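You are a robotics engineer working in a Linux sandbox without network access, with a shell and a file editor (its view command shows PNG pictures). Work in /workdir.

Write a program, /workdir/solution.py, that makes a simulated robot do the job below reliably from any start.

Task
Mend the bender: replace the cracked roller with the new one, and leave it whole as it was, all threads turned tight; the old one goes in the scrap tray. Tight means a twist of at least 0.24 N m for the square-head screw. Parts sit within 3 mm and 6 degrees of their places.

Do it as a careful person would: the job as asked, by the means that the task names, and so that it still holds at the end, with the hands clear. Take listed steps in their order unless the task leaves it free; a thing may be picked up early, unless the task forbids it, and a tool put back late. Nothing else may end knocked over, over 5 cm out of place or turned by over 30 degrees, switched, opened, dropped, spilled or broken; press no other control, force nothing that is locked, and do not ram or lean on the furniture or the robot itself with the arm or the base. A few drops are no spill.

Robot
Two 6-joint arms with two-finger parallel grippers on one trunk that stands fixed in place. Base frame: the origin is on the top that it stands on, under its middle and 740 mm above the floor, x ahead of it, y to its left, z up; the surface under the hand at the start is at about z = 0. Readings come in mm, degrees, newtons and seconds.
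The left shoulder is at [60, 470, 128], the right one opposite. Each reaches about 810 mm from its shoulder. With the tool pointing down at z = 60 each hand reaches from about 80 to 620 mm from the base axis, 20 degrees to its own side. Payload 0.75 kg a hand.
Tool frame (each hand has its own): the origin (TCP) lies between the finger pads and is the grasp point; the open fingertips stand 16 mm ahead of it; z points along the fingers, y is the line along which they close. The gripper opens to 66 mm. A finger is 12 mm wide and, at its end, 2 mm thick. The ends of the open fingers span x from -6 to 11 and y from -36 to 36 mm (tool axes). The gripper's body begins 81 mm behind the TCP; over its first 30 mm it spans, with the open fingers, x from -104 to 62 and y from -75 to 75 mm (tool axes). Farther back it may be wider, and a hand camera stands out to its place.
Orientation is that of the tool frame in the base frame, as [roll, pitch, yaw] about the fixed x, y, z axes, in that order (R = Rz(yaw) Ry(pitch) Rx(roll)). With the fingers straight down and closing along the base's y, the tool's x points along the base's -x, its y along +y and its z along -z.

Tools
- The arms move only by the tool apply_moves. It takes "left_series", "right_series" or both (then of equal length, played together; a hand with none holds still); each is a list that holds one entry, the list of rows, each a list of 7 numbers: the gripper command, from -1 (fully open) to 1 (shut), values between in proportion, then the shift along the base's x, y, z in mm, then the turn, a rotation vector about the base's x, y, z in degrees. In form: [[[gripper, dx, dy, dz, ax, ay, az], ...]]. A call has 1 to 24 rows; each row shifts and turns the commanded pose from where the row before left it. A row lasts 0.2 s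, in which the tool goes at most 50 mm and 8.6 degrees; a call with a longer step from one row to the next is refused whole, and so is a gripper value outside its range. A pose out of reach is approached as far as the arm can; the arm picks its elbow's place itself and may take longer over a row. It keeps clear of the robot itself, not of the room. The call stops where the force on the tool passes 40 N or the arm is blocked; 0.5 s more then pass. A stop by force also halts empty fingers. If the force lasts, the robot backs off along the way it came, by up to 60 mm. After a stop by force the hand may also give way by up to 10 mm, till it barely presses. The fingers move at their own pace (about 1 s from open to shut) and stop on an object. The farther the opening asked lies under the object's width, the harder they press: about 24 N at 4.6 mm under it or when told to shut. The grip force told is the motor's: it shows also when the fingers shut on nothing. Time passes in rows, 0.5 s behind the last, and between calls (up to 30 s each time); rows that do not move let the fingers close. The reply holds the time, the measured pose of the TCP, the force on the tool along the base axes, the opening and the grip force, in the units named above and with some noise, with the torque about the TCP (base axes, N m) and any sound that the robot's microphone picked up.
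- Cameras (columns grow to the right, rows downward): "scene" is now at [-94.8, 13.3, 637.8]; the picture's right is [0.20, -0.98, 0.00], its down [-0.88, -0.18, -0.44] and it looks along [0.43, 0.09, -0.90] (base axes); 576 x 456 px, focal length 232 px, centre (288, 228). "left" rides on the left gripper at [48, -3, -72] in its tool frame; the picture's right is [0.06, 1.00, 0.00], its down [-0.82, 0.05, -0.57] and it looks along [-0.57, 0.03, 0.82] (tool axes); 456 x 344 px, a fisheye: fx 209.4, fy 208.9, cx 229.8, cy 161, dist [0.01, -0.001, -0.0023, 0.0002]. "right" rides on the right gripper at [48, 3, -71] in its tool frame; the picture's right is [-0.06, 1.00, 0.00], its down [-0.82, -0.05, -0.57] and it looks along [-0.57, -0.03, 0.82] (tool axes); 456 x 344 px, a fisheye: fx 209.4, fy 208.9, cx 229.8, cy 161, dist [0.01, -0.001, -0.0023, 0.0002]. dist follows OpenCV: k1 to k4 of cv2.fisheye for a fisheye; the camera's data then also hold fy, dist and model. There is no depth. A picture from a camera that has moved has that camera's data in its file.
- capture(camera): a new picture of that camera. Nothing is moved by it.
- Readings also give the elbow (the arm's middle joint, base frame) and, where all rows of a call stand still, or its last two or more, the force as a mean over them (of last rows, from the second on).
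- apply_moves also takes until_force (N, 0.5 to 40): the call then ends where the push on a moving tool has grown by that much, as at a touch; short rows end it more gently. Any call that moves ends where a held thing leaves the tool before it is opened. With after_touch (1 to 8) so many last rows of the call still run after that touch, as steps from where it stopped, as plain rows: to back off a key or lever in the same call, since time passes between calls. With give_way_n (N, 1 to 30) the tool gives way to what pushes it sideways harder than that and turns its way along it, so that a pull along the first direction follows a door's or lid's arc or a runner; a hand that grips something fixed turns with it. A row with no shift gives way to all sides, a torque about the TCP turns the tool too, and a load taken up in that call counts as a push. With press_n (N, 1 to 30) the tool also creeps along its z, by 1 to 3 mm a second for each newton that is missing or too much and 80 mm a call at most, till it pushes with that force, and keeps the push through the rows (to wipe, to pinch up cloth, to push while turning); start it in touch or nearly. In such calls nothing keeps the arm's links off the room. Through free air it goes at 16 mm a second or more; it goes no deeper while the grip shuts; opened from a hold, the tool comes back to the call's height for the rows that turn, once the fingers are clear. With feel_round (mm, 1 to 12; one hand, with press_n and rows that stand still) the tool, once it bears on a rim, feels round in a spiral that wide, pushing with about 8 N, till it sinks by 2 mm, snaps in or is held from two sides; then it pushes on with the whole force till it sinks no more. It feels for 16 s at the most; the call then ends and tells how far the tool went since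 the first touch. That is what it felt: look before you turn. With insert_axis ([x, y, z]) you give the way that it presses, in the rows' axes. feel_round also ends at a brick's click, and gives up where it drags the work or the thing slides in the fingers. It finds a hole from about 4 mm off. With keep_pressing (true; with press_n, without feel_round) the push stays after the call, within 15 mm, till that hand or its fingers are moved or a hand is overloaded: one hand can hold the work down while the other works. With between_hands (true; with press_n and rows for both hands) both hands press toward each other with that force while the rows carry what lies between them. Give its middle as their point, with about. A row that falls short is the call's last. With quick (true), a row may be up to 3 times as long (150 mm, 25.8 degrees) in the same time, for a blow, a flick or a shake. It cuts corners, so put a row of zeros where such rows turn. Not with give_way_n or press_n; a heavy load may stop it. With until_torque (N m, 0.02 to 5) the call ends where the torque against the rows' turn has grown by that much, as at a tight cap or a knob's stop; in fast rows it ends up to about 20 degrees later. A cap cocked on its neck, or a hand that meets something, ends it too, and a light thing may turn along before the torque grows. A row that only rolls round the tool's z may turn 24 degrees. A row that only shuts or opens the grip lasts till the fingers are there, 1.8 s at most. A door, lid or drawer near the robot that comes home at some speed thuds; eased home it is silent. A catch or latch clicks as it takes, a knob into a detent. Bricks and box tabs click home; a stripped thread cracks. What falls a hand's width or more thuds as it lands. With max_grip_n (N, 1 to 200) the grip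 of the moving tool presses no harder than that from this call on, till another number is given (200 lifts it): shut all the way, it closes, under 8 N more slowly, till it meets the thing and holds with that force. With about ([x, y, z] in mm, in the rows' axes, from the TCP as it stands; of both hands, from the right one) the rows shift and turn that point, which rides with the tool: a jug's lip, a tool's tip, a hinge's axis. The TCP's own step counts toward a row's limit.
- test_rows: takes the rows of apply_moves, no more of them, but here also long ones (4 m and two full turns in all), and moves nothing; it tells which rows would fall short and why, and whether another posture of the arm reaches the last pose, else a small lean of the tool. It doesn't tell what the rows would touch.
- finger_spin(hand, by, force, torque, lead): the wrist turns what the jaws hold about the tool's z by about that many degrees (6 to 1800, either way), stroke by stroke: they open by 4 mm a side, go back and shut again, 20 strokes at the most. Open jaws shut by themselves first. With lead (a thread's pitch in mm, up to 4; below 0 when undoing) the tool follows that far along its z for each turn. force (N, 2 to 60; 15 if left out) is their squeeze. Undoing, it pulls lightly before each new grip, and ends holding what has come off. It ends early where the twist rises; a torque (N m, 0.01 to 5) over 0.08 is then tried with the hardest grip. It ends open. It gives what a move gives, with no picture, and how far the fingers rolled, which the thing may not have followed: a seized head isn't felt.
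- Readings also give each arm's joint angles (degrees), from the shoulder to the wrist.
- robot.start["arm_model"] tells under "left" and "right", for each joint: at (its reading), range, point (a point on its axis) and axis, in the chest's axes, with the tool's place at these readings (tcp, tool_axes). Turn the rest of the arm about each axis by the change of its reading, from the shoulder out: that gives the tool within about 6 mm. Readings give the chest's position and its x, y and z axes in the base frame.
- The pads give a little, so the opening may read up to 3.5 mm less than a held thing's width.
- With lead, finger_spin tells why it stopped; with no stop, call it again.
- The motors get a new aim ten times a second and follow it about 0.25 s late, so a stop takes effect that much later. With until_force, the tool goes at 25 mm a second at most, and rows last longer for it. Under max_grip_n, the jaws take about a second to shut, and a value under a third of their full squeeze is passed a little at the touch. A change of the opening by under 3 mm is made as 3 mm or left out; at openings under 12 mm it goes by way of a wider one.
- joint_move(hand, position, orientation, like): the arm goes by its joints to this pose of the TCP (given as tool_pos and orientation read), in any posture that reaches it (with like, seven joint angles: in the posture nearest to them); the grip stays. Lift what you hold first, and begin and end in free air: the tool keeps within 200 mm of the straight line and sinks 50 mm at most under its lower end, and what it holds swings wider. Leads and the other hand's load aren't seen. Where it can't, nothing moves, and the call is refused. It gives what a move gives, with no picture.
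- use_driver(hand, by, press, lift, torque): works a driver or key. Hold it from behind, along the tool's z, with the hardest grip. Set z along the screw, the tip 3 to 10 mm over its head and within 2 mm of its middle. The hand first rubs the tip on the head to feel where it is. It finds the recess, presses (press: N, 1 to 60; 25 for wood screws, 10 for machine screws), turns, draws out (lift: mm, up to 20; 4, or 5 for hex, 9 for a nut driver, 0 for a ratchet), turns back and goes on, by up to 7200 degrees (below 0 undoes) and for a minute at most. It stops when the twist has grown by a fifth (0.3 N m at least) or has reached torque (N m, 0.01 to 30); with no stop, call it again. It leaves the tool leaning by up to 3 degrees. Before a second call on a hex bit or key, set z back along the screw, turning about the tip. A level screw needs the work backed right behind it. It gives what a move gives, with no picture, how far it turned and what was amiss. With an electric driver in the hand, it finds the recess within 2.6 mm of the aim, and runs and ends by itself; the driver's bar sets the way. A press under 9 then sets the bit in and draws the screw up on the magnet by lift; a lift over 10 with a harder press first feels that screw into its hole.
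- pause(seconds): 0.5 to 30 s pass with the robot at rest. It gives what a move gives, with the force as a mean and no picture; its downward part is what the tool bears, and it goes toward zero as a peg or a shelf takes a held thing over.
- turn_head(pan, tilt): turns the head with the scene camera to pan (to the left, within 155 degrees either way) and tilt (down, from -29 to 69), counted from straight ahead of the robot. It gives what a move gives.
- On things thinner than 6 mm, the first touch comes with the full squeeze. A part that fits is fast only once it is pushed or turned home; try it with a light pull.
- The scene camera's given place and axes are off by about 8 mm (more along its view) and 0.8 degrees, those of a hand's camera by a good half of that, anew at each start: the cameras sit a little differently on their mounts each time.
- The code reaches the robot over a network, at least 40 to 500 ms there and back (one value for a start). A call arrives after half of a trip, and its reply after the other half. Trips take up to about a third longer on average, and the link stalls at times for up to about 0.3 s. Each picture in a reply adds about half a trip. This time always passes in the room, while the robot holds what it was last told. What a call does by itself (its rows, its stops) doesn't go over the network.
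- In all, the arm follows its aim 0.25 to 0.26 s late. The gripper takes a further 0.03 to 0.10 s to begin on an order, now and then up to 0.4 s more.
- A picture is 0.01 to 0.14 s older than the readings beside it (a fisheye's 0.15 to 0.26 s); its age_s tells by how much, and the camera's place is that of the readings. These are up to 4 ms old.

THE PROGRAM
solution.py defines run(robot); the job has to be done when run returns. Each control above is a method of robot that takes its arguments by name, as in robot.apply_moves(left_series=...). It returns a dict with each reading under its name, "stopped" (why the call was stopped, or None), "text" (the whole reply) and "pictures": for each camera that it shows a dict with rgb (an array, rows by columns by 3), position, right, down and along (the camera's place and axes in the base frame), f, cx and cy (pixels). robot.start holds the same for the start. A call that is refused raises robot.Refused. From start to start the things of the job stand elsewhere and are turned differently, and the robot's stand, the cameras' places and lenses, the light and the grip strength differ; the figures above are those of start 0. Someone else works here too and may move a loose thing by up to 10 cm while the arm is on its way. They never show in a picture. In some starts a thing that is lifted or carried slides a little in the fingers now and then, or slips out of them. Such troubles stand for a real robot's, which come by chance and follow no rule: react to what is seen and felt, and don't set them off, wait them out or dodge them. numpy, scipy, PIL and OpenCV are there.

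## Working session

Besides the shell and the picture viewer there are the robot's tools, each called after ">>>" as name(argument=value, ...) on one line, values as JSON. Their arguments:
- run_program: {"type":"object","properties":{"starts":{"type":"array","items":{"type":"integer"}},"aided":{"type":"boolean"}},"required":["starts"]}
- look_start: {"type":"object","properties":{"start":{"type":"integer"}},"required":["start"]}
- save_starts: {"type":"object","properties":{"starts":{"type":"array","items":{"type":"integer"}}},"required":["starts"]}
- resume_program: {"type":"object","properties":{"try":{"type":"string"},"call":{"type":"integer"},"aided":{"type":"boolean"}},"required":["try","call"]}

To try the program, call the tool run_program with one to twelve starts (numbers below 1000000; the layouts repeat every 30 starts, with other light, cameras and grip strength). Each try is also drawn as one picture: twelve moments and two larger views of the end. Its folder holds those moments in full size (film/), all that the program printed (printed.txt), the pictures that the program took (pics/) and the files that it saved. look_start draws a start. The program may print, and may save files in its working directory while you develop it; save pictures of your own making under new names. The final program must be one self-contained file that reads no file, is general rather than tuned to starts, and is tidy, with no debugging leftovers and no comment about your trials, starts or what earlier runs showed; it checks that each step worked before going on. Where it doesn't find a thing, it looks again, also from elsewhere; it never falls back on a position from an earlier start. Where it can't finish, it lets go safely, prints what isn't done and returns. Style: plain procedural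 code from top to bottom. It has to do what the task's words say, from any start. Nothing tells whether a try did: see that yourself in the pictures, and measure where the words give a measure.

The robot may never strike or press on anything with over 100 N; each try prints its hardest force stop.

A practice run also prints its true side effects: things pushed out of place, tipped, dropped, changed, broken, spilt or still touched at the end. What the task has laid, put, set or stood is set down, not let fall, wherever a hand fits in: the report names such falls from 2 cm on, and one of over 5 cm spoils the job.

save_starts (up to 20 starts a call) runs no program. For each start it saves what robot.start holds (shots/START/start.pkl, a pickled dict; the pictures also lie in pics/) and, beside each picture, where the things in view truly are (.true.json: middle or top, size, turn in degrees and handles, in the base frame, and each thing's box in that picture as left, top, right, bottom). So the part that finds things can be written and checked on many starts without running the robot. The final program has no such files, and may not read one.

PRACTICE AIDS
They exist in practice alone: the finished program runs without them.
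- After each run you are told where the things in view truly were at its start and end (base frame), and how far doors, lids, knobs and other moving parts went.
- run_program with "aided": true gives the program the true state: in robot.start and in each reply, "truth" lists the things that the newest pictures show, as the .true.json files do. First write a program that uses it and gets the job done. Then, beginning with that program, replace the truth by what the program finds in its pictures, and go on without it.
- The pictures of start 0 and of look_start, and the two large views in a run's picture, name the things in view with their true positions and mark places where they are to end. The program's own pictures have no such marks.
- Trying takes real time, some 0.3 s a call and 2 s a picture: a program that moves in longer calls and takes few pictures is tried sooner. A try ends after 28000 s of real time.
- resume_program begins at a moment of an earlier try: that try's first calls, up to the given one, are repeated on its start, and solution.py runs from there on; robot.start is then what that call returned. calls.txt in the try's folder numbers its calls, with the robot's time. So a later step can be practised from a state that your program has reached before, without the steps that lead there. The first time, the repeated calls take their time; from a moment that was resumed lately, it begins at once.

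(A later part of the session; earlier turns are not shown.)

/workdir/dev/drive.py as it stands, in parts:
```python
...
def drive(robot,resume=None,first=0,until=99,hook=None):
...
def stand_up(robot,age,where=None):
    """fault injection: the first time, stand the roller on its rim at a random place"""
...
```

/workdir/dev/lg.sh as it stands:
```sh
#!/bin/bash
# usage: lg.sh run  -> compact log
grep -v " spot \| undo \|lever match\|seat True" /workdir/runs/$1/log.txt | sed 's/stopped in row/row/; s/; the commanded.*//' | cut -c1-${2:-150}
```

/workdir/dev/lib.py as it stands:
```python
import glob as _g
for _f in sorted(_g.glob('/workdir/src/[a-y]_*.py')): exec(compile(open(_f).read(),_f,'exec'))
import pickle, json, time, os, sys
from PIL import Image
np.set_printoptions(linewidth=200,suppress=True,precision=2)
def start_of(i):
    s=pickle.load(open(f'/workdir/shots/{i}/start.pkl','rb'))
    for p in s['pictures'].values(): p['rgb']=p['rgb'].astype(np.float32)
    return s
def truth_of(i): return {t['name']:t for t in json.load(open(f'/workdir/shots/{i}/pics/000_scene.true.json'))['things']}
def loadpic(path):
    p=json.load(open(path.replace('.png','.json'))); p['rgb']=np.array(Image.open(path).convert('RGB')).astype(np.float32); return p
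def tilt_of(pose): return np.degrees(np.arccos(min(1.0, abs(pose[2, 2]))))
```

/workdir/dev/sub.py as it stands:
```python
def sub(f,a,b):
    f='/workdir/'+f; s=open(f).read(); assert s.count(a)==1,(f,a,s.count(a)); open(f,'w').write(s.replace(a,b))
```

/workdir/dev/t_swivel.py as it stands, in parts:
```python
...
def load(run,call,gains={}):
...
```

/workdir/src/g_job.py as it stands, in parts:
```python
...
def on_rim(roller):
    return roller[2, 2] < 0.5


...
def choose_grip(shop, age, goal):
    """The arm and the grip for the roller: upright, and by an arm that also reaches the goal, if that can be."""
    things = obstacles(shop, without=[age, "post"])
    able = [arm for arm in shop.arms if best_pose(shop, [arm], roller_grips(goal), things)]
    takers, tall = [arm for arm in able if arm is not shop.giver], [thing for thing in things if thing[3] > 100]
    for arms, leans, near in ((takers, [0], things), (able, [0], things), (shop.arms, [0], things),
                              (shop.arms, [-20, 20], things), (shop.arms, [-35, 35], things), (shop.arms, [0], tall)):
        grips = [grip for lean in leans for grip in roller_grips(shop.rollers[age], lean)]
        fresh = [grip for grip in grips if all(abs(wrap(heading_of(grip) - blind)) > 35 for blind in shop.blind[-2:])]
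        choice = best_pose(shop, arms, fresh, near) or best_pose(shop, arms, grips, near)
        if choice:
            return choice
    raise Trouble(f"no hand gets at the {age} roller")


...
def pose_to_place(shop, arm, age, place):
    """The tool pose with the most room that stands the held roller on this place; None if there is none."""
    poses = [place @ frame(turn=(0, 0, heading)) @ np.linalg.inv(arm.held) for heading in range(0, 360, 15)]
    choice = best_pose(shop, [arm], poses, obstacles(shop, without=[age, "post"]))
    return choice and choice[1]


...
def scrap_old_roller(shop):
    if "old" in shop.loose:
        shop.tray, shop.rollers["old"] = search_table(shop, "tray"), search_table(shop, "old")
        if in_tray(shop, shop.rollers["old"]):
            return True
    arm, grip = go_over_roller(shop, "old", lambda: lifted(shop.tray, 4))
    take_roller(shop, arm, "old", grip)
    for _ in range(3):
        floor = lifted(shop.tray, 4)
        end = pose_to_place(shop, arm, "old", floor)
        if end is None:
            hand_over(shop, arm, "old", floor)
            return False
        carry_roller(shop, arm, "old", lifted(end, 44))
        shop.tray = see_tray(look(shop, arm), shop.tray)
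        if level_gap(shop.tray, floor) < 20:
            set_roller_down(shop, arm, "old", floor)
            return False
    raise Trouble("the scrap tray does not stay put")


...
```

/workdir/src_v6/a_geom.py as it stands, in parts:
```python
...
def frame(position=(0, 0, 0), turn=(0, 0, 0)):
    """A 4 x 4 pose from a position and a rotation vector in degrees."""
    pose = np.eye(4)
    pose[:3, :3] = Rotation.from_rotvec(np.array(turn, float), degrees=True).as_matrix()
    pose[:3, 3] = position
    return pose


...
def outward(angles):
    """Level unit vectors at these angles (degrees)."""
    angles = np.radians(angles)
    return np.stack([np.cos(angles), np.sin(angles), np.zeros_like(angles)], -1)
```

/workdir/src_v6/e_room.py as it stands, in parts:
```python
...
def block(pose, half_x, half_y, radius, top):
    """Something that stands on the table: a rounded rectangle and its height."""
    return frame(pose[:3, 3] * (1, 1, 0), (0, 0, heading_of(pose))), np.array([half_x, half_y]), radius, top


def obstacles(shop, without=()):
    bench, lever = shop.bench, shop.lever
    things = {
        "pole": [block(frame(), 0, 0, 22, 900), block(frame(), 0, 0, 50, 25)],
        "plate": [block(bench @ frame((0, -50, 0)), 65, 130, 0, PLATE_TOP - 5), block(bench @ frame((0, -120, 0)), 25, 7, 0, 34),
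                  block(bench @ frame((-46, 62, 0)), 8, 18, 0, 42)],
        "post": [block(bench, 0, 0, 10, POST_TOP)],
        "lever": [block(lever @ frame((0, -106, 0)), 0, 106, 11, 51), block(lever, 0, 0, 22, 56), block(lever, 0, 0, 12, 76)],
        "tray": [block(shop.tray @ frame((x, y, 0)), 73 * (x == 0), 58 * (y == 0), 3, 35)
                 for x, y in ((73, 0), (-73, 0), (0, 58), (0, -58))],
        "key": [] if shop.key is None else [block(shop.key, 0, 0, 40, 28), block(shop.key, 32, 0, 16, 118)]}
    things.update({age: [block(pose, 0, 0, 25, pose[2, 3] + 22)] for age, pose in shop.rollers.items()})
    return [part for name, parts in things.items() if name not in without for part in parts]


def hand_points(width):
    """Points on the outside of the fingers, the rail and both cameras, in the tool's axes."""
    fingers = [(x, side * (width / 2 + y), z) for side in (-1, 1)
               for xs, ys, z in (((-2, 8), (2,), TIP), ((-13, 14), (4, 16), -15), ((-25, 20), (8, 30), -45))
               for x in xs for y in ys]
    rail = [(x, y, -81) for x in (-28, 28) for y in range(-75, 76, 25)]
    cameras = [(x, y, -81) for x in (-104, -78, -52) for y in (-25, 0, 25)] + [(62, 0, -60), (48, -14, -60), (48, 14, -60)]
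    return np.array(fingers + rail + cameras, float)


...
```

>>> run_program(starts=[261,263,269,270,271,272], aided=true)

```text
start 261: the program ran to its end; ended at 455 s after 322 calls; force stops 0; side effects: none; picture: runs/054_start261/film.png
truly, at the start (base frame, mm): new roller middle [286.0, -247.0, 11.0], turned 102.0 degrees; bending lever middle [305.0, -50.0, 32.0], turned -90.0 degrees; cover disc middle [305.0, 45.0, 51.0], turned -90.0 degrees; square-head screw middle [305.0, 45.0, 55.0], turned -90.0 degrees; cracked roller middle [305.0, 45.0, 23.0], turned -90.0 degrees; bender scrap top [254.0, 267.0, 4.0], turned -128.0 degrees; box key middle [403.0, -253.0, 63.0], turned -115.0 degrees; key stand middle [403.0, -253.0, 14.0], turned -115.0 degrees; scrap tray middle [254.0, 267.0, 18.0], turned -128.0 degrees; leaflet middle [567.0, 72.0, 133.0], turned -103.0 degrees
truly, at the end (base frame, mm): new roller middle [305.0, 45.0, 23.0], turned 46.0 degrees; bending lever middle [328.0, -55.0, 32.0], turned -118.0 degrees; cover disc middle [374.0, 30.0, 49.0], turned -118.0 degrees; square-head screw middle [373.0, 30.0, 53.0], turned -27.0 degrees; cracked roller middle [260.0, 267.0, 15.0], turned -100.0 degrees; bender scrap top [254.0, 267.0, 4.0], turned -128.0 degrees; scrap tray middle [254.0, 267.0, 18.0], turned -128.0 degrees; box key middle [403.0, -253.0, 63.0], turned -115.0 degrees; key stand middle [403.0, -253.0, 14.0], turned -115.0 degrees
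Setback: injected.

start 263: the program ran to its end; ended at 532 s after 365 calls; force stops 0; side effects: none; picture: runs/054_start263/film.png
truly, at the start (base frame, mm): new roller middle [159.0, -275.0, 11.0], turned 111.0 degrees; bending lever middle [255.0, 0.0, 32.0], turned -90.0 degrees; cover disc middle [255.0, 95.0, 51.0], turned -90.0 degrees; square-head screw middle [255.0, 95.0, 55.0], turned -90.0 degrees; cracked roller middle [255.0, 95.0, 23.0], turned -90.0 degrees; bender scrap top [278.0, 319.0, 4.0], turned -112.0 degrees; box key middle [331.0, -208.0, 63.0], turned -77.0 degrees; key stand middle [331.0, -208.0, 14.0], turned -77.0 degrees; scrap tray middle [278.0, 319.0, 18.0], turned -112.0 degrees; leaflet middle [539.0, 83.0, 133.0], turned -99.0 degrees
truly, at the end (base frame, mm): new roller middle [255.0, 95.0, 23.0], turned -136.0 degrees; bending lever middle [276.0, 0.0, 32.0], turned -119.0 degrees; cover disc middle [322.0, 83.0, 49.0], turned -118.0 degrees; square-head screw middle [322.0, 83.0, 53.0], turned -27.0 degrees; cracked roller middle [288.0, 316.0, 15.0], turned -95.0 degrees; bender scrap top [278.0, 319.0, 4.0], turned -112.0 degrees; scrap tray middle [278.0, 319.0, 18.0], turned -112.0 degrees; box key middle [331.0, -215.0, 63.0], turned -54.0 degrees; key stand middle [332.0, -214.0, 14.0], turned -64.0 degrees
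Setback: injected.
Setback: the left jaws stand at 0.0 mm instead of 49.8 mm.
Setback: the left fingers stand on something.
Setback: the left fingers stand on something.

start 269: the program ran to its end; ended at 1556 s after 882 calls; force stops 0; side effects: none; picture: runs/054_start269/film.png
truly, at the start (base frame, mm): new roller middle [95.0, -91.0, 11.0], turned 127.0 degrees; bending lever middle [255.0, -50.0, 32.0], turned -90.0 degrees; cover disc middle [255.0, 45.0, 51.0], turned -90.0 degrees; square-head screw middle [255.0, 45.0, 55.0], turned -90.0 degrees; cracked roller middle [255.0, 45.0, 23.0], turned -90.0 degrees; bender scrap top [213.0, 288.0, 4.0], turned -117.0 degrees; leaflet middle [604.0, -61.0, 133.0], turned -93.0 degrees; box key middle [300.0, -308.0, 63.0], turned -86.0 degrees; scrap tray middle [213.0, 288.0, 18.0], turned -117.0 degrees; key stand middle [300.0, -308.0, 14.0], turned -86.0 degrees
truly, at the end (base frame, mm): new roller middle [228.0, 14.0, 37.0], turned 56.0 degrees; bending lever middle [278.0, -52.0, 32.0], turned -119.0 degrees; cover disc middle [325.0, 31.0, 49.0], turned -118.0 degrees; square-head screw middle [325.0, 31.0, 53.0], turned -28.0 degrees; cracked roller middle [218.0, 277.0, 15.0], turned -115.0 degrees; bender scrap top [213.0, 287.0, 4.0], turned -117.0 degrees; box key middle [300.0, -308.0, 63.0], turned -86.0 degrees; key stand middle [300.0, -308.0, 14.0], turned -86.0 degrees; scrap tray middle [213.0, 287.0, 18.0], turned -117.0 degrees
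Setback: injected.
Setback: the left fingers stand on something.
Setback: the left fingers stand on something.
Setback: the left fingers stand on something.
Setback: the left fingers stand on something.
Setback: the left fingers stand on something.
Setback: the left fingers stand on something.
Setback: the left fingers stand on something.
Setback: the left fingers stand on something.
Setback: the left fingers stand on something.
Setback: the left fingers stand on something.
Setback: the left fingers stand on something.
NOT DONE fit the new roller

start 270: the program ran to its end; ended at 504 s after 282 calls; force stops 0; side effects: none; picture: runs/054_start270/film.png
truly, at the start (base frame, mm): new roller middle [196.0, -192.0, 11.0], turned 172.0 degrees; bending lever middle [305.0, -50.0, 32.0], turned -90.0 degrees; cover disc middle [305.0, 45.0, 51.0], turned -90.0 degrees; square-head screw middle [305.0, 45.0, 55.0], turned -90.0 degrees; cracked roller middle [305.0, 45.0, 23.0], turned -90.0 degrees; bender scrap top [226.0, 261.0, 4.0], turned -97.0 degrees; box key middle [345.0, -283.0, 63.0], turned -74.0 degrees; key stand middle [345.0, -283.0, 14.0], turned -74.0 degrees; scrap tray middle [226.0, 261.0, 18.0], turned -97.0 degrees; leaflet middle [609.0, -73.0, 133.0], turned -105.0 degrees
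truly, at the end (base frame, mm): new roller middle [305.0, 45.0, 23.0], turned 164.0 degrees; bending lever middle [328.0, -53.0, 32.0], turned -119.0 degrees; cover disc middle [376.0, 32.0, 49.0], turned -112.0 degrees; square-head screw middle [375.0, 31.0, 53.0], turned -69.0 degrees; cracked roller middle [231.0, 271.0, 15.0], turned -110.0 degrees; bender scrap top [226.0, 261.0, 4.0], turned -97.0 degrees; box key middle [345.0, -283.0, 63.0], turned -74.0 degrees; scrap tray middle [226.0, 261.0, 18.0], turned -97.0 degrees; key stand middle [345.0, -283.0, 14.0], turned -74.0 degrees
Setback: injected.

start 271: the program ran to its end; ended at 426 s after 286 calls; force stops 0; side effects: none; picture: runs/054_start271/film.png
truly, at the start (base frame, mm): new roller middle [112.0, -249.0, 11.0], turned -48.0 degrees; bending lever middle [205.0, -50.0, 32.0], turned -90.0 degrees; cover disc middle [205.0, 45.0, 51.0], turned -90.0 degrees; square-head screw middle [205.0, 45.0, 55.0], turned -90.0 degrees; cracked roller middle [205.0, 45.0, 23.0], turned -90.0 degrees; bender scrap top [140.0, 223.0, 4.0], turned -69.0 degrees; box key middle [223.0, -287.0, 63.0], turned -71.0 degrees; leaflet middle [502.0, 55.0, 133.0], turned -88.0 degrees; key stand middle [223.0, -287.0, 14.0], turned -71.0 degrees; scrap tray middle [140.0, 223.0, 18.0], turned -69.0 degrees
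truly, at the end (base frame, mm): new roller middle [205.0, 45.0, 23.0], turned 47.0 degrees; bending lever middle [227.0, -52.0, 32.0], turned -119.0 degrees; cover disc middle [274.0, 32.0, 49.0], turned -119.0 degrees; square-head screw middle [273.0, 32.0, 53.0], turned -29.0 degrees; cracked roller middle [145.0, 217.0, 15.0], turned -86.0 degrees; bender scrap top [140.0, 223.0, 4.0], turned -69.0 degrees; box key middle [223.0, -287.0, 63.0], turned -71.0 degrees; key stand middle [223.0, -287.0, 14.0], turned -71.0 degrees; scrap tray middle [140.0, 223.0, 18.0], turned -69.0 degrees
Setback: injected.

start 272: the program ran to its end; ended at 418 s after 231 calls; force stops 0; side effects: none; picture: runs/054_start272/film.png
truly, at the start (base frame, mm): new roller middle [204.0, -268.0, 11.0], turned 157.0 degrees; bending lever middle [205.0, 50.0, 32.0], turned -90.0 degrees; cover disc middle [205.0, 145.0, 51.0], turned -90.0 degrees; square-head screw middle [205.0, 145.0, 55.0], turned -90.0 degrees; cracked roller middle [205.0, 145.0, 23.0], turned -90.0 degrees; bender scrap top [306.0, 385.0, 4.0], turned -113.0 degrees; scrap tray middle [306.0, 385.0, 18.0], turned -113.0 degrees; reinforcing bar middle [245.0, -774.0, 17.0], turned -90.0 degrees; bar rack middle [245.0, -795.0, 10.0], turned -90.0 degrees; box key middle [194.0, -130.0, 63.0], turned -85.0 degrees; reinforcing bar middle [245.0, -816.0, 17.0], turned -90.0 degrees; key stand middle [194.0, -130.0, 14.0], turned -85.0 degrees
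truly, at the end (base frame, mm): new roller middle [205.0, 145.0, 23.0], turned -75.0 degrees; bending lever middle [227.0, 48.0, 32.0], turned -119.0 degrees; cover disc middle [273.0, 131.0, 49.0], turned -118.0 degrees; square-head screw middle [273.0, 131.0, 53.0], turned -28.0 degrees; cracked roller middle [303.0, 376.0, 15.0], turned -115.0 degrees; bender scrap top [306.0, 385.0, 4.0], turned -113.0 degrees; scrap tray middle [306.0, 385.0, 18.0], turned -113.0 degrees; box key middle [194.0, -130.0, 63.0], turned -85.0 degrees; key stand middle [194.0, -130.0, 14.0], turned -85.0 degrees; reinforcing bar middle [245.0, -774.0, 17.0], turned -90.0 degrees
Setback: the right jaws stand at 0.0 mm instead of 49.8 mm.
```

```bash
cd /workdir; dev/lg.sh 054_start269 190 | sed -n '/STAND/,$p' | head -30; echo; dev/lg.sh 054_start263 190 | sed -n '/STAND/,$p' | head -60
```

```text
#169 295s STAND [237.3   5.9  12. ] True
#176 312s TROUBLE injected ['faulty:130']
#221 391s gain 0.85779077 [241.   9.  40.]
#226 400s  see new [-21.7 -33.4  -4.8] 0.20 0.23 err [  5.4  -2.2 -30.8] tilt 1.1/90
#226 400s  see new [-19.6 -39.2  37. ] 0.70 145.00 err [-1.5 -1.7  0. ] tilt 90.0/90
#232 411s look n 150 jump [-5.3  1.1 -2.1]
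#232 411s  see new [-26.5 -35.2   0.9] 0.25 0.29 err [  0.6  -4.3 -25.1] tilt 0.8/90
#232 411s  see new [-18.2 -38.9  37. ] 0.69 145.00 err [-0.1 -1.5  0. ] tilt 90.0/90
#236 416s look n 115 jump [ 5.1 -2.1  1.4]
#236 416s  see new [-21.9 -45.2  -9.2] 0.24 0.18 err [  5.4 -14.4 -35.2] tilt 1.7/90
#236 416s  see new [-16.6 -40.1  37. ] 0.67 145.00 err [ 1.5 -2.7  0. ] tilt 90.0/90
#239 423s TROUBLE the left fingers stand on something ['faulty:102', 'fit_new_roller:580', 'take_roller:462', 'come_down:32']
#284 502s gain 0.8737568 [241.   9.  40.]
#290 513s  see new [-23.6 -31.7  -6.6] 0.19 0.16 err [  3.3  -0.6 -32.6] tilt 0.5/90
#290 513s  see new [-19.1 -38.2  37. ] 0.70 150.00 err [-1.6 -1.5  0. ] tilt 90.0/90
#296 524s  see new [-25.8 -34.9   1.4] 0.25 0.20 err [  1.3  -3.9 -24.6] tilt 0.5/90
#296 524s  see new [-17.5 -39.4  37. ] 0.71 145.00 err [ 0.6 -1.9  0. ] tilt 90.0/90
#300 529s  see new [-30.2 -30.1  19.9] 0.23 0.28 err [-2.8  1.  -6.1] tilt 2.0/90
#300 529s  see new [-15.9 -40.5  37. ] 0.69 145.00 err [ 2.2 -3.1  0. ] tilt 90.0/90
#303 535s TROUBLE the left fingers stand on something ['faulty:102', 'fit_new_roller:580', 'take_roller:462', 'come_down:32']
#348 614s gain 0.8785886 [241.   9.  40.]
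#353 624s  see new [-16.6 -18.3 -14.2] 0.18 0.23 err [ 10.6  12.9 -40.2] tilt 1.4/90
#353 624s  see new [-20.  -37.7  37. ] 0.69 150.00 err [-2.4 -1.   0. ] tilt 90.0/90
#359 635s  see new [-28.7 -30.4  14. ] 0.22 0.21 err [ -1.5   0.4 -12. ] tilt 1.2/90
#359 635s  see new [-17.5 -39.4  37. ] 0.71 145.00 err [ 0.6 -2.   0. ] tilt 90.0/90
#362 639s  see new [-30.5 -29.4  19.2] 0.21 0.20 err [-3.1  1.3 -6.8] tilt 2.3/90
#362 639s  see new [-16.7 -40.   37. ] 0.69 145.00 err [ 1.4 -2.6  0. ] tilt 90.0/90
#365 645s TROUBLE the left fingers stand on something ['faulty:102', 'fit_new_roller:580', 'take_roller:462', 'come_down:32']
#410 725s gain 0.8873211 [238.   6.  40.]
#415 734s  see new [-21.8 -32.7  -2.4] 0.19 0.20 err [  5.1  -1.6 -28.4] tilt 0.6/90

#159 243s STAND [ 205.1 -254.6    0. ] False
#165 257s TROUBLE injected ['faulty:130']
#211 329s gain 0.6520933 [ 220. -261.   40.]
#217 336s  see new [ -49.7 -357.7   -6.7] 0.10 0.11 err [ -8.5   8.4 -19.7] tilt 1.1/90
#217 336s  see new [ -52.8 -360.9   25. ] 0.68 0.00 err [-0.8  5.   1. ] tilt 90.0/90
#222 344s  see new [ -42.  -360.7    0.4] 0.11 0.12 err [ -1.    5.3 -12.6] tilt 0.3/90
#222 344s  see new [ -59.5 -365.4   25. ] 0.59 5.00 err [-7.5  1.5  1. ] tilt 90.0/90
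#226 348s  see new [ -51.3 -351.6   -3.3] 0.12 0.11 err [-10.2  14.5 -16.3] tilt 0.7/90
#226 348s  see new [ -63.7 -365.    25. ] 0.56 10.00 err [-11.8   2.8   1. ] tilt 90.0/90
#235 363s  see new [-131.6  -75.2   25.8] 0.21 0.16 err [-14.9  43.8  -6.3] tilt 6.8/133
#237 366s down [129.7   2.4   6.4] [right [130.7   0.6  39.6] z[-10.4  40. ] h-74 F[ 2. -1.  7.] M0.07 w48.8]
#249 383s  see new [-107.8 -127.9   -1.1] 0.94 0.94 err [ 2.2 -1.4 -1.1] tilt 2.8/180
#252 386s  see new [-120.2  -61.     1.7] 0.86 0.84 err [0.7 0.1 1.7] tilt 0.4/180
#257 392s  see new [-119.1  -60.5   -0.4] 0.92 0.79 err [ 1.9  0.7 -0.4] tilt 1.0/180
#261 396s  see new [-119.2  -59.9   -0.6] 0.81 0.83 err [ 1.7  1.4 -0.6] tilt 1.6/180
#267 404s  see new [-118.7  -58.6    0.7] 0.63 0.86 err [2.2 1.7 0.7] tilt 1.6/180
#269 409s STOP apply_moves row 11 (left hand): the held thing left the tool
#269 409s TROUBLE the left jaws stand at 0.0 mm instead of 49.8 mm ['faulty:102', 'fit_new_roller:585', 'carry_roller:487', 'check_grip:16']
#282 425s  see new [-45.1 -15.6  12. ] 0.93 0.86 err [-0.2  0.6  0. ] tilt 1.1/180
#286 429s  see new [-45.5 -15.6  12.3] 0.87 0.74 err [-0.4  0.6  0.3] tilt 1.4/180
#289 434s TROUBLE the left fingers stand on something ['faulty:102', 'fit_new_roller:580', 'take_roller:462', 'come_down:32']
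#302 451s  see new [-45.5 -15.6  12.2] 0.93 0.84 err [-0.4  0.6  0.2] tilt 1.2/180
#306 455s  see new [-45.5 -15.9  12.5] 0.85 0.73 err [-0.4  0.4  0.5] tilt 1.7/180
#309 460s TROUBLE the left fingers stand on something ['faulty:102', 'fit_new_roller:580', 'take_roller:462', 'come_down:32']
#322 477s  see new [-45.2 -15.6  11.4] 0.93 0.84 err [-0.2  0.6 -0.6] tilt 1.1/180
#326 481s  see new [-45.3 -15.6  12.1] 0.84 0.77 err [-0.3  0.6  0.1] tilt 1.4/180
#334 493s  see new [-51.8 -18.2  12.3] 0.61 0.78 err [-0.8  0.   0.3] tilt 1.2/180
#339 500s  see new [-0.8  3.4 59.5] 0.60 0.95 err [-0.8  0.4  0.5] tilt 0.3/178
#342 504s  see new [-0.6  0.9 54.4] 0.62 0.89 err [-0.6 -0.1  0.4] tilt 0.2/178
#342 504s hover [-0.6  0.9 -0.6] [ 0.1  0.2 -0. ]
#345 507s  see new [-2.8 -0.8 53.6] 0.62 0.88 err [-0.8  0.2  0.6] tilt 0.4/178
#345 507s hover [-2.8 -0.8 -1.4] [ 0.1 -0.4  0. ]
#348 510s  see new [ 0.   1.4 54.9] 0.63 0.91 err [-1.   0.4  0.9] tilt 0.1/178
#348 510s hover [ 0.   1.4 -0.1] [-0.1  0.  -0.1]
#351 514s  see new [-1.  -0.4 56.4] 0.62 0.88 err [-1.   0.6  1.4] tilt 0.2/178
#351 514s hover [-1.  -0.4  1.4] [0.2 0.  0.1]
#354 517s  see new [-0.3  0.9 54.5] 0.64 0.87 err [-0.2 -0.1  1.5] tilt 0.6/178
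#354 517s hover [-0.3  0.9 -0.5] [0.  0.6 0. ]
#355 519s slide [-0.1 -0.  26.3] [left [260.4  99.9  64.5] z[-0.4  0.6] h150 F[1. 0. 0.] M-0.01 w48.0]
#357 520s  see new [-0.4  0.1 37. ] 0.66 0.91 err [-0.3 -0.1  1. ] tilt 1.1/177
#357 520s mouth [-0.4  0.1 25. ] [left [259.9  99.7  63.4] z[0.1 0.5] h150 F[-0.  1. -1.] M0.03 w48.0] False
#358 522s seat [-0.6  0.1  1.3] [left [259.5  99.9  39.7] z[0.5 0.2] h150 F[-2.  6. 11.] M-0.01 w48.0]
#363 528s  see new [-0.4 -0.2 12.9] 0.77 0.91 err [-0.2 -0.1  0.9] tilt 1.3/180
#365 532s END
```

```bash
cd /workdir; python3 - <<'E'
exec(open('/workdir/dev/lib.py').read())
for r in ('054_start263','053_start263'):
    M=pickle.load(open(f'runs/{r}/meta.pkl','rb')); last=None
    for m in M:
        t=m['truth'].get('box key')
        if t and (t['centre'],t['yaw'])!=last: last=(t['centre'],t['yaw']); print(r,m['call'],last,t['tilt'],m['stack'][:5])
E
sed -i 's/without=\[age, "post"\]/without=[age]/' src/g_job.py; grep -n '"post"' src/*.py
```

```text
054_start263 5 ([331.0, -208.0, 63.0], -77.0) 0 ['take_picture', 'survey', 'keep_trying', 'drive', 'run']
054_start263 172 ([331.0, -215.0, 63.0], -54.0) 0 ['take_picture', 'table_views', 'search_table', 'go_over_roller', 'fit_new_roller']
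053_start263 5 ([331.0, -208.0, 63.0], -77.0) 0 ['take_picture', 'survey', 'keep_trying', 'drive', 'run']
053_start263 165 ([331.0, -204.0, 63.0], -77.0) 0 ['take_picture', 'table_views', 'search_table', 'go_over_roller', 'fit_new_roller']
src/e_room.py:14:        "post": [block(bench, 0, 0, 10, POST_TOP)],
```

```bash
cd /workdir; python3 - <<'E'
exec(open('dev/sub.py').read())
sub('src/e_room.py','''    """Points on the outside of the fingers, the rail and both cameras, in the tool's axes."""''','''    """Points on the outside of the fingers, the rail, both cameras and the wrist, in the tool's axes."""''')
sub('src/e_room.py','''    return np.array(fingers + rail + cameras, float)''','''    wrist = [40 * way + z * UP for way in outward(np.arange(0.0, 360, 90)) for z in (-115, -150, -185)]
    return np.array(fingers + rail + cameras + wrist, float)''')
sub('src/e_room.py','''                  block(bench @ frame((-46, 62, 0)), 8, 18, 0, 42)],
        "post": [block(bench, 0, 0, 10, POST_TOP)],
''','''                  block(bench @ frame((-46, 62, 0)), 8, 18, 0, 42), block(bench, 0, 0, 10, POST_TOP)],
''')
E
cat > solution.py <<'E'
exec(open('/workdir/dev/drive.py').read())
def run(robot):
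    stand_up(robot,'old')
    drive(robot,until=4)
E
```

```text
(no output)
```

>>> run_program(starts=[269,273,274,277,278,279], aided=true)

```text
start 269: the program ran to its end; ended at 330 s after 179 calls; force stops 0; side effects: none; picture: runs/055_start269/film.png
truly, at the start (base frame, mm): new roller middle [95.0, -91.0, 11.0], turned 127.0 degrees; bending lever middle [255.0, -50.0, 32.0], turned -90.0 degrees; cover disc middle [255.0, 45.0, 51.0], turned -90.0 degrees; square-head screw middle [255.0, 45.0, 55.0], turned -90.0 degrees; cracked roller middle [255.0, 45.0, 23.0], turned -90.0 degrees; bender scrap top [213.0, 288.0, 4.0], turned -117.0 degrees; leaflet middle [604.0, -61.0, 133.0], turned -93.0 degrees; box key middle [300.0, -308.0, 63.0], turned -86.0 degrees; scrap tray middle [213.0, 288.0, 18.0], turned -117.0 degrees; key stand middle [300.0, -308.0, 14.0], turned -86.0 degrees
truly, at the end (base frame, mm): new roller middle [95.0, -91.0, 11.0], turned 127.0 degrees; bending lever middle [279.0, -52.0, 32.0], turned -119.0 degrees; cover disc middle [326.0, 32.0, 49.0], turned -119.0 degrees; square-head screw middle [326.0, 32.0, 53.0], turned -28.0 degrees; cracked roller middle [214.0, 290.0, 15.0], turned -132.0 degrees; bender scrap top [213.0, 288.0, 4.0], turned -117.0 degrees; box key middle [300.0, -308.0, 63.0], turned -86.0 degrees; key stand middle [300.0, -308.0, 14.0], turned -86.0 degrees; scrap tray middle [213.0, 288.0, 18.0], turned -117.0 degrees
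Setback: injected.
Setback: the left hand was stopped: it fell short.

start 273: the program ran to its end; ended at 923 s after 589 calls; force stops 0; side effects: none; picture: runs/055_start273/film.png
truly, at the start (base frame, mm): new roller middle [400.0, -41.0, 11.0], turned 175.0 degrees; bending lever middle [305.0, 0.0, 32.0], turned -90.0 degrees; cover disc middle [305.0, 95.0, 51.0], turned -90.0 degrees; square-head screw middle [305.0, 95.0, 55.0], turned -90.0 degrees; cracked roller middle [305.0, 95.0, 23.0], turned -90.0 degrees; bender scrap top [418.0, 273.0, 4.0], turned -63.0 degrees; box key middle [346.0, -268.0, 63.0], turned -100.0 degrees; key stand middle [346.0, -268.0, 14.0], turned -100.0 degrees; scrap tray middle [418.0, 273.0, 18.0], turned -63.0 degrees; leaflet middle [636.0, 24.0, 133.0], turned -85.0 degrees
truly, at the end (base frame, mm): new roller middle [400.0, -41.0, 11.0], turned 175.0 degrees; bending lever middle [329.0, -1.0, 32.0], turned -118.0 degrees; cover disc middle [374.0, 83.0, 49.0], turned -118.0 degrees; square-head screw middle [374.0, 82.0, 53.0], turned -27.0 degrees; cracked roller middle [479.0, 293.0, 26.0], turned -39.0 degrees; bender scrap top [403.0, 267.0, 4.0], turned -66.0 degrees; box key middle [346.0, -268.0, 63.0], turned -100.0 degrees; key stand middle [346.0, -268.0, 14.0], turned -100.0 degrees; scrap tray middle [403.0, 267.0, 18.0], turned -66.0 degrees
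Setback: injected.
Setback: the scrap tray does not stay put.
Setback: the left hand's camera does not find the old roller.
Setback: no grip is found on the old roller.
Setback: no grip is found on the old roller.
Setback: the left hand's camera does not find the old roller.
Setback: no grip is found on the old roller.
Setback: no grip is found on the old roller.
Setback: the left hand's camera does not find the old roller.
Setback: no grip is found on the old roller.
Setback: no grip is found on the old roller.
Setback: the left hand's camera does not find the old roller.
NOT DONE put the cracked roller in the scrap tray

start 274: the program ran to its end; ended at 302 s after 178 calls; force stops 0; side effects: none; picture: runs/055_start274/film.png
truly, at the start (base frame, mm): new roller middle [436.0, -82.0, 11.0], turned 44.0 degrees; bending lever middle [305.0, -50.0, 32.0], turned -90.0 degrees; cover disc middle [305.0, 45.0, 51.0], turned -90.0 degrees; square-head screw middle [305.0, 45.0, 55.0], turned -90.0 degrees; cracked roller middle [305.0, 45.0, 23.0], turned -90.0 degrees; bender scrap top [271.0, 241.0, 4.0], turned -106.0 degrees; box key middle [311.0, -249.0, 63.0], turned -85.0 degrees; scrap tray middle [271.0, 241.0, 18.0], turned -106.0 degrees; key stand middle [311.0, -249.0, 14.0], turned -85.0 degrees; leaflet middle [625.0, -45.0, 133.0], turned -98.0 degrees
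truly, at the end (base frame, mm): new roller middle [436.0, -82.0, 11.0], turned 44.0 degrees; bending lever middle [328.0, -53.0, 32.0], turned -119.0 degrees; cover disc middle [375.0, 30.0, 49.0], turned -119.0 degrees; square-head screw middle [375.0, 30.0, 53.0], turned -29.0 degrees; cracked roller middle [275.0, 233.0, 15.0], turned -149.0 degrees; bender scrap top [271.0, 241.0, 4.0], turned -106.0 degrees; box key middle [311.0, -249.0, 63.0], turned -85.0 degrees; scrap tray middle [271.0, 241.0, 18.0], turned -106.0 degrees; key stand middle [311.0, -249.0, 14.0], turned -85.0 degrees
Setback: injected.

start 277: the program ran to its end; ended at 391 s after 204 calls; force stops 0; side effects: none; picture: runs/055_start277/film.png
truly, at the start (base frame, mm): new roller middle [134.0, -153.0, 11.0], turned -30.0 degrees; bending lever middle [255.0, -100.0, 32.0], turned -90.0 degrees; cover disc middle [255.0, -5.0, 51.0], turned -90.0 degrees; square-head screw middle [255.0, -5.0, 55.0], turned -90.0 degrees; cracked roller middle [255.0, -5.0, 23.0], turned -90.0 degrees; bender scrap top [243.0, 266.0, 4.0], turned -75.0 degrees; box key middle [275.0, -282.0, 63.0], turned -119.0 degrees; key stand middle [275.0, -282.0, 14.0], turned -119.0 degrees; leaflet middle [519.0, 47.0, 133.0], turned -97.0 degrees; scrap tray middle [243.0, 266.0, 18.0], turned -75.0 degrees
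truly, at the end (base frame, mm): new roller middle [134.0, -153.0, 11.0], turned -30.0 degrees; bending lever middle [278.0, -103.0, 32.0], turned -119.0 degrees; cover disc middle [324.0, -19.0, 49.0], turned -119.0 degrees; square-head screw middle [324.0, -19.0, 53.0], turned -29.0 degrees; cracked roller middle [244.0, 268.0, 15.0], turned -54.0 degrees; bender scrap top [243.0, 266.0, 4.0], turned -75.0 degrees; box key middle [275.0, -282.0, 63.0], turned -119.0 degrees; key stand middle [275.0, -282.0, 14.0], turned -119.0 degrees; scrap tray middle [243.0, 266.0, 18.0], turned -75.0 degrees
Setback: injected.

start 278: the program ran to its end; ended at 277 s after 170 calls; force stops 0; side effects: none; picture: runs/055_start278/film.png
truly, at the start (base frame, mm): new roller middle [55.0, -95.0, 11.0], turned -7.0 degrees; bending lever middle [255.0, -100.0, 32.0], turned -90.0 degrees; cover disc middle [255.0, -5.0, 51.0], turned -90.0 degrees; square-head screw middle [255.0, -5.0, 55.0], turned -90.0 degrees; cracked roller middle [255.0, -5.0, 23.0], turned -90.0 degrees; bender scrap top [245.0, 243.0, 4.0], turned -74.0 degrees; box key middle [403.0, -321.0, 63.0], turned -58.0 degrees; leaflet middle [502.0, 13.0, 133.0], turned -104.0 degrees; scrap tray middle [245.0, 243.0, 18.0], turned -74.0 degrees; key stand middle [403.0, -321.0, 14.0], turned -58.0 degrees
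truly, at the end (base frame, mm): new roller middle [55.0, -95.0, 11.0], turned -7.0 degrees; bending lever middle [277.0, -102.0, 32.0], turned -119.0 degrees; cover disc middle [324.0, -23.0, 49.0], turned -115.0 degrees; square-head screw middle [325.0, -23.0, 53.0], turned -30.0 degrees; cracked roller middle [255.0, 254.0, 15.0], turned -30.0 degrees; bender scrap top [245.0, 243.0, 4.0], turned -74.0 degrees; box key middle [403.0, -321.0, 63.0], turned -58.0 degrees; scrap tray middle [245.0, 243.0, 18.0], turned -74.0 degrees; key stand middle [403.0, -321.0, 14.0], turned -58.0 degrees
Setback: the right hand does not reach [281.  51.  96.].

start 279: the program ran to its end; ended at 325 s after 181 calls; force stops 0; side effects: none; picture: runs/055_start279/film.png
truly, at the start (base frame, mm): new roller middle [135.0, -165.0, 11.0], turned 180.0 degrees; bending lever middle [305.0, -50.0, 32.0], turned -90.0 degrees; cover disc middle [305.0, 45.0, 51.0], turned -90.0 degrees; square-head screw middle [305.0, 45.0, 55.0], turned -90.0 degrees; cracked roller middle [305.0, 45.0, 23.0], turned -90.0 degrees; bender scrap top [306.0, 317.0, 4.0], turned -82.0 degrees; box key middle [290.0, -339.0, 63.0], turned -79.0 degrees; scrap tray middle [306.0, 317.0, 18.0], turned -82.0 degrees; key stand middle [290.0, -339.0, 14.0], turned -79.0 degrees; leaflet middle [608.0, -157.0, 133.0], turned -102.0 degrees
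truly, at the end (base frame, mm): new roller middle [135.0, -165.0, 11.0], turned 180.0 degrees; bending lever middle [327.0, -54.0, 32.0], turned -119.0 degrees; cover disc middle [369.0, 30.0, 49.0], turned -113.0 degrees; square-head screw middle [369.0, 29.0, 53.0], turned -29.0 degrees; cracked roller middle [297.0, 321.0, 15.0], turned -68.0 degrees; bender scrap top [306.0, 317.0, 4.0], turned -82.0 degrees; box key middle [290.0, -339.0, 63.0], turned -79.0 degrees; key stand middle [290.0, -339.0, 14.0], turned -79.0 degrees; scrap tray middle [306.0, 317.0, 18.0], turned -82.0 degrees
Setback: injected.
```

```bash
cd /workdir; dev/lg.sh 055_start273 190 | sed -n '/STAND/,$p' | head -30; echo; dev/lg.sh 055_start269 220 | sed -n '/STAND/,$p' | head -30; dev/lg.sh 055_start278 220 | sed -n '/STAND/,$p' | head -12
```

```text
#125 230s STAND [171.9 222.7   0. ] False
#131 245s TROUBLE injected ['faulty:130']
#147 267s  see old [-132.9  122.7    3.3] 0.14 0.14 err [ 7.1 10.6 -9.7] tilt 0.4/90
#147 267s  see old [-121.9  112.9   25. ] 0.86 140.00 err [9.9 8.2 1. ] tilt 90.0/90
#153 274s  see old [-130.5  121.8    2.2] 0.23 0.21 err [  9.5   9.8 -10.8] tilt 0.4/90
#153 274s  see old [-120.7  114.4   25. ] 0.81 145.00 err [10.5  9.   1. ] tilt 90.0/90
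#156 278s  see old [-133.3  119.2    3.3] 0.25 0.16 err [ 7.   7.  -9.7] tilt 1.9/90
#156 278s  see old [-124.   113.2   25. ] 0.71 145.00 err [7.1 7.7 1. ] tilt 90.0/90
#165 295s  see old [131.6 174.3  45.9] 0.18 0.40 err [19.9  4.  -5.5] tilt 14.7/48
#167 297s see tray [435. 291.   0.] 0.5951165364583333
#171 301s  see old [150.9 198.9  47.7] 0.18 0.11 err [23.5  7.  -1.3] tilt 3.3/47
#173 303s see tray [475. 295.   0.] 0.605493468814426
#177 308s  see old [173.1 190.1  37.5] 0.28 0.49 err [  4.4  -7.2 -13.6] tilt 8.0/47
#179 310s see tray [434.7 264.8   0. ] 0.38805776129828556
#179 310s TROUBLE the scrap tray does not stay put ['faulty:102', 'scrap_old_roller:541']
#180 313s STOP apply_moves row 11 (left hand): the force on the tool changed by as much as was asked
#195 331s  see old [173.2 197.6   9.1] 0.38 0.19 err [-0.9 -0.3 -5.9] tilt 0.7/57
#195 331s  see old [168.6 198.7  25. ] 0.59 15.00 err [ 5.2  3.3 -1. ] tilt 90.0/57
#200 340s  see old [175.9 200.   19.1] 0.63 0.47 err [1.9 1.9 4.1] tilt 0.5/57
#200 340s  see old [174.6 199.2  25. ] 0.52 105.00 err [-1.9 11.9 -1. ] tilt 90.0/57
#204 347s  see old [176.3 202.5  19.7] 0.44 0.39 err [2.3 4.7 4.7] tilt 1.3/57
#204 347s  see old [170.3 200.2  25. ] 0.55 15.00 err [ 7.   4.7 -1. ] tilt 90.0/57
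#208 354s  see old [176.1 199.9  19.7] 0.63 0.54 err [2.  1.8 4.7] tilt 0.8/57
#211 358s  see old [175.8 197.9  -5. ] 0.55 0.27 err [  1.4  -0.3 -20. ] tilt 2.3/57
#211 358s  see old [157.  183.4  25. ] 0.53 40.00 err [-8.4 -7.7 -1. ] tilt 90.0/57
#211 358s TROUBLE the left hand's camera does not find the old roller ['faulty:102', 'scrap_old_roller:528', 'go_over_roller:439', 'see_lying_roller:422']
#227 380s  see old [172.6 198.7  13.5] 0.37 0.27 err [-1.4  0.8 -1.5] tilt 0.4/57
#227 380s  see old [168.6 198.7  25. ] 0.59 15.00 err [ 5.2  3.3 -1. ] tilt 90.0/57
#232 388s  see old [177.4 201.4  10.9] 0.34 0.26 err [ 3.5  3.4 -4.1] tilt 0.8/57
#232 388s  see old [163.8 197.2  25. ] 0.65 20.00 err [ 0.2  2.7 -1. ] tilt 90.0/57

#125 236s STAND [153.5  39.7   0. ] False
#131 251s TROUBLE injected ['faulty:130']
#147 274s  see old [-102.5    1.1    4.6] 0.18 0.16 err [-0.4  4.1 -9.4] tilt 0.4/90
#147 274s  see old [-108.    -1.5   25. ] 0.83 25.00 err [4.1 6.  0. ] tilt 90.0/90
#152 284s  see old [-86.1  13.2  36.7] 0.16 0.16 err [16.  16.2 22.7] tilt 0.2/90
#152 284s  see old [-112.1   -1.9   25. ] 0.83 20.00 err [0.3 4.7 0. ] tilt 90.0/90
#155 288s  see old [-101.4    0.6    7. ] 0.29 0.22 err [ 0.3  3.5 -7. ] tilt 1.8/90
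#155 288s  see old [-114.    -2.5   25. ] 0.69 20.00 err [-1.6  4.   0. ] tilt 90.0/90
#164 305s  see old [-64.9 248.2  38.8] 0.22 0.16 err [-28.6  19.3  -6.2] tilt 1.7/133
#166 307s see tray [212.6 303.9   0. ] 0.6682851984235976
#168 311s TEXT left hand out of reach, approached as far as the arm can: row 4 (row 4: joint 6 at its end (1 is at the shoulder); short by 12.0 mm and 1.0 degrees)
#169 312s TROUBLE the left hand was stopped: it fell short ['faulty:102', 'scrap_old_roller:536', 'carry_roller:487', 'check_grip:17', 'check_way:10']
#170 314s TEXT left hand out of reach, approached as far as the arm can: row 9 (row 9: joint 6 at its end (1 is at the shoulder); short by 6.0 mm and 1.0 degrees)
#179 329s END
#118 198s STAND [373.2  93.9   0. ] False
#120 204s TROUBLE the right hand does not reach [281.  51.  96.] ['faulty:127', 'carry_roller:487', 'way_through:144']
#121 209s STOP apply_moves row 22 (right hand): the force on the tool changed by as much as was asked
#137 231s  see old [-0.8 -0.3 12.8] 0.87 0.80 err [-0.8 -0.5  0.8] tilt 0.8/0
#144 242s look n 159 jump [-0.   5.4 -1. ]
#144 242s  see old [-0.6 -0.1 11.6] 0.88 0.86 err [-0.5  0.1 -0.4] tilt 1.4/0
#148 246s  see old [-0.5 -0.  12.4] 0.73 0.83 err [-0.6  0.1  0.4] tilt 0.7/0
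#154 254s  see old [-0.7 -0.1 13.1] 0.41 0.77 err [-0.7 -0.   1.1] tilt 0.4/0
#160 265s  see old [ -3.4 260.3  32.5] 0.66 0.70 err [-2.3  2.2 -0.5] tilt 1.0/1
#162 267s see tray [244.  246.6   0. ] 0.5468277952406142
#164 270s down [253.5 258.5   3.7] [left [255.8 259.7  25.1] z[-0.3 -0.8] h-150 F[-3.  4. 18.] M0.02 w49.6]
#170 276s END
```

View /workdir/runs/055_start273/film.png

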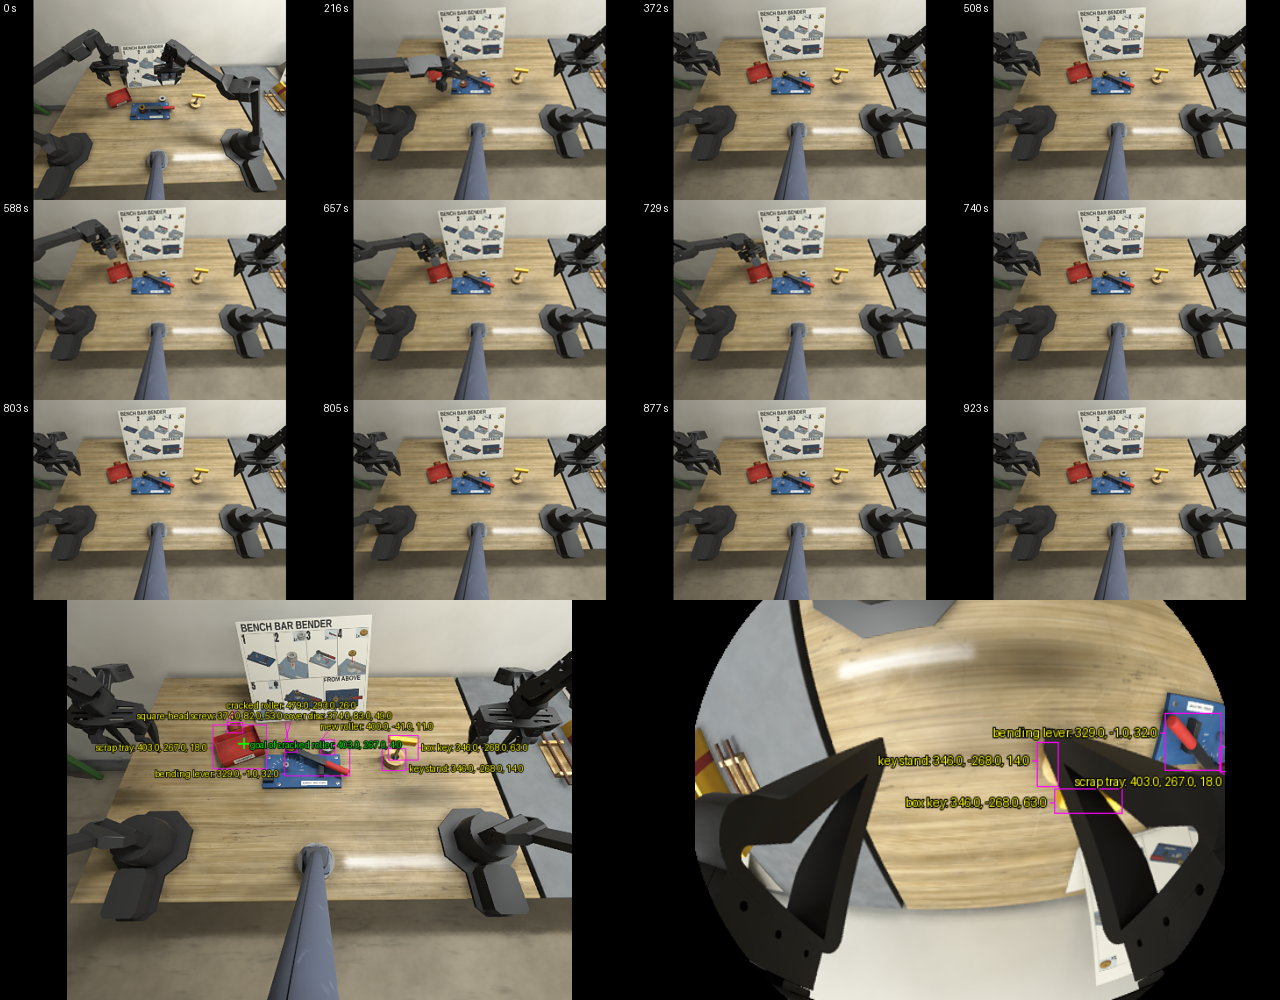

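```bash
cd /workdir; python3 - <<'E'
exec(open('dev/sub.py').read())
sub('src/g_job.py','''        end = pose_to_place(shop, arm, "old", floor)
        if end is None:
''','''        end = pose_to_place(shop, arm, "old", floor)
        if end is None or on_rim(shop.rollers["old"]):
''')
E
sed -i "s/stand_up(robot,'old')/stand_up(robot,'old','plate' if robot.start['left_tool_pos'][0]*10%2<1 else 'table')/" solution.py; cat solution.py
```

```text
exec(open('/workdir/dev/drive.py').read())
def run(robot):
    stand_up(robot,'old','plate' if robot.start['left_tool_pos'][0]*10%2<1 else 'table')
    drive(robot,until=4)
```

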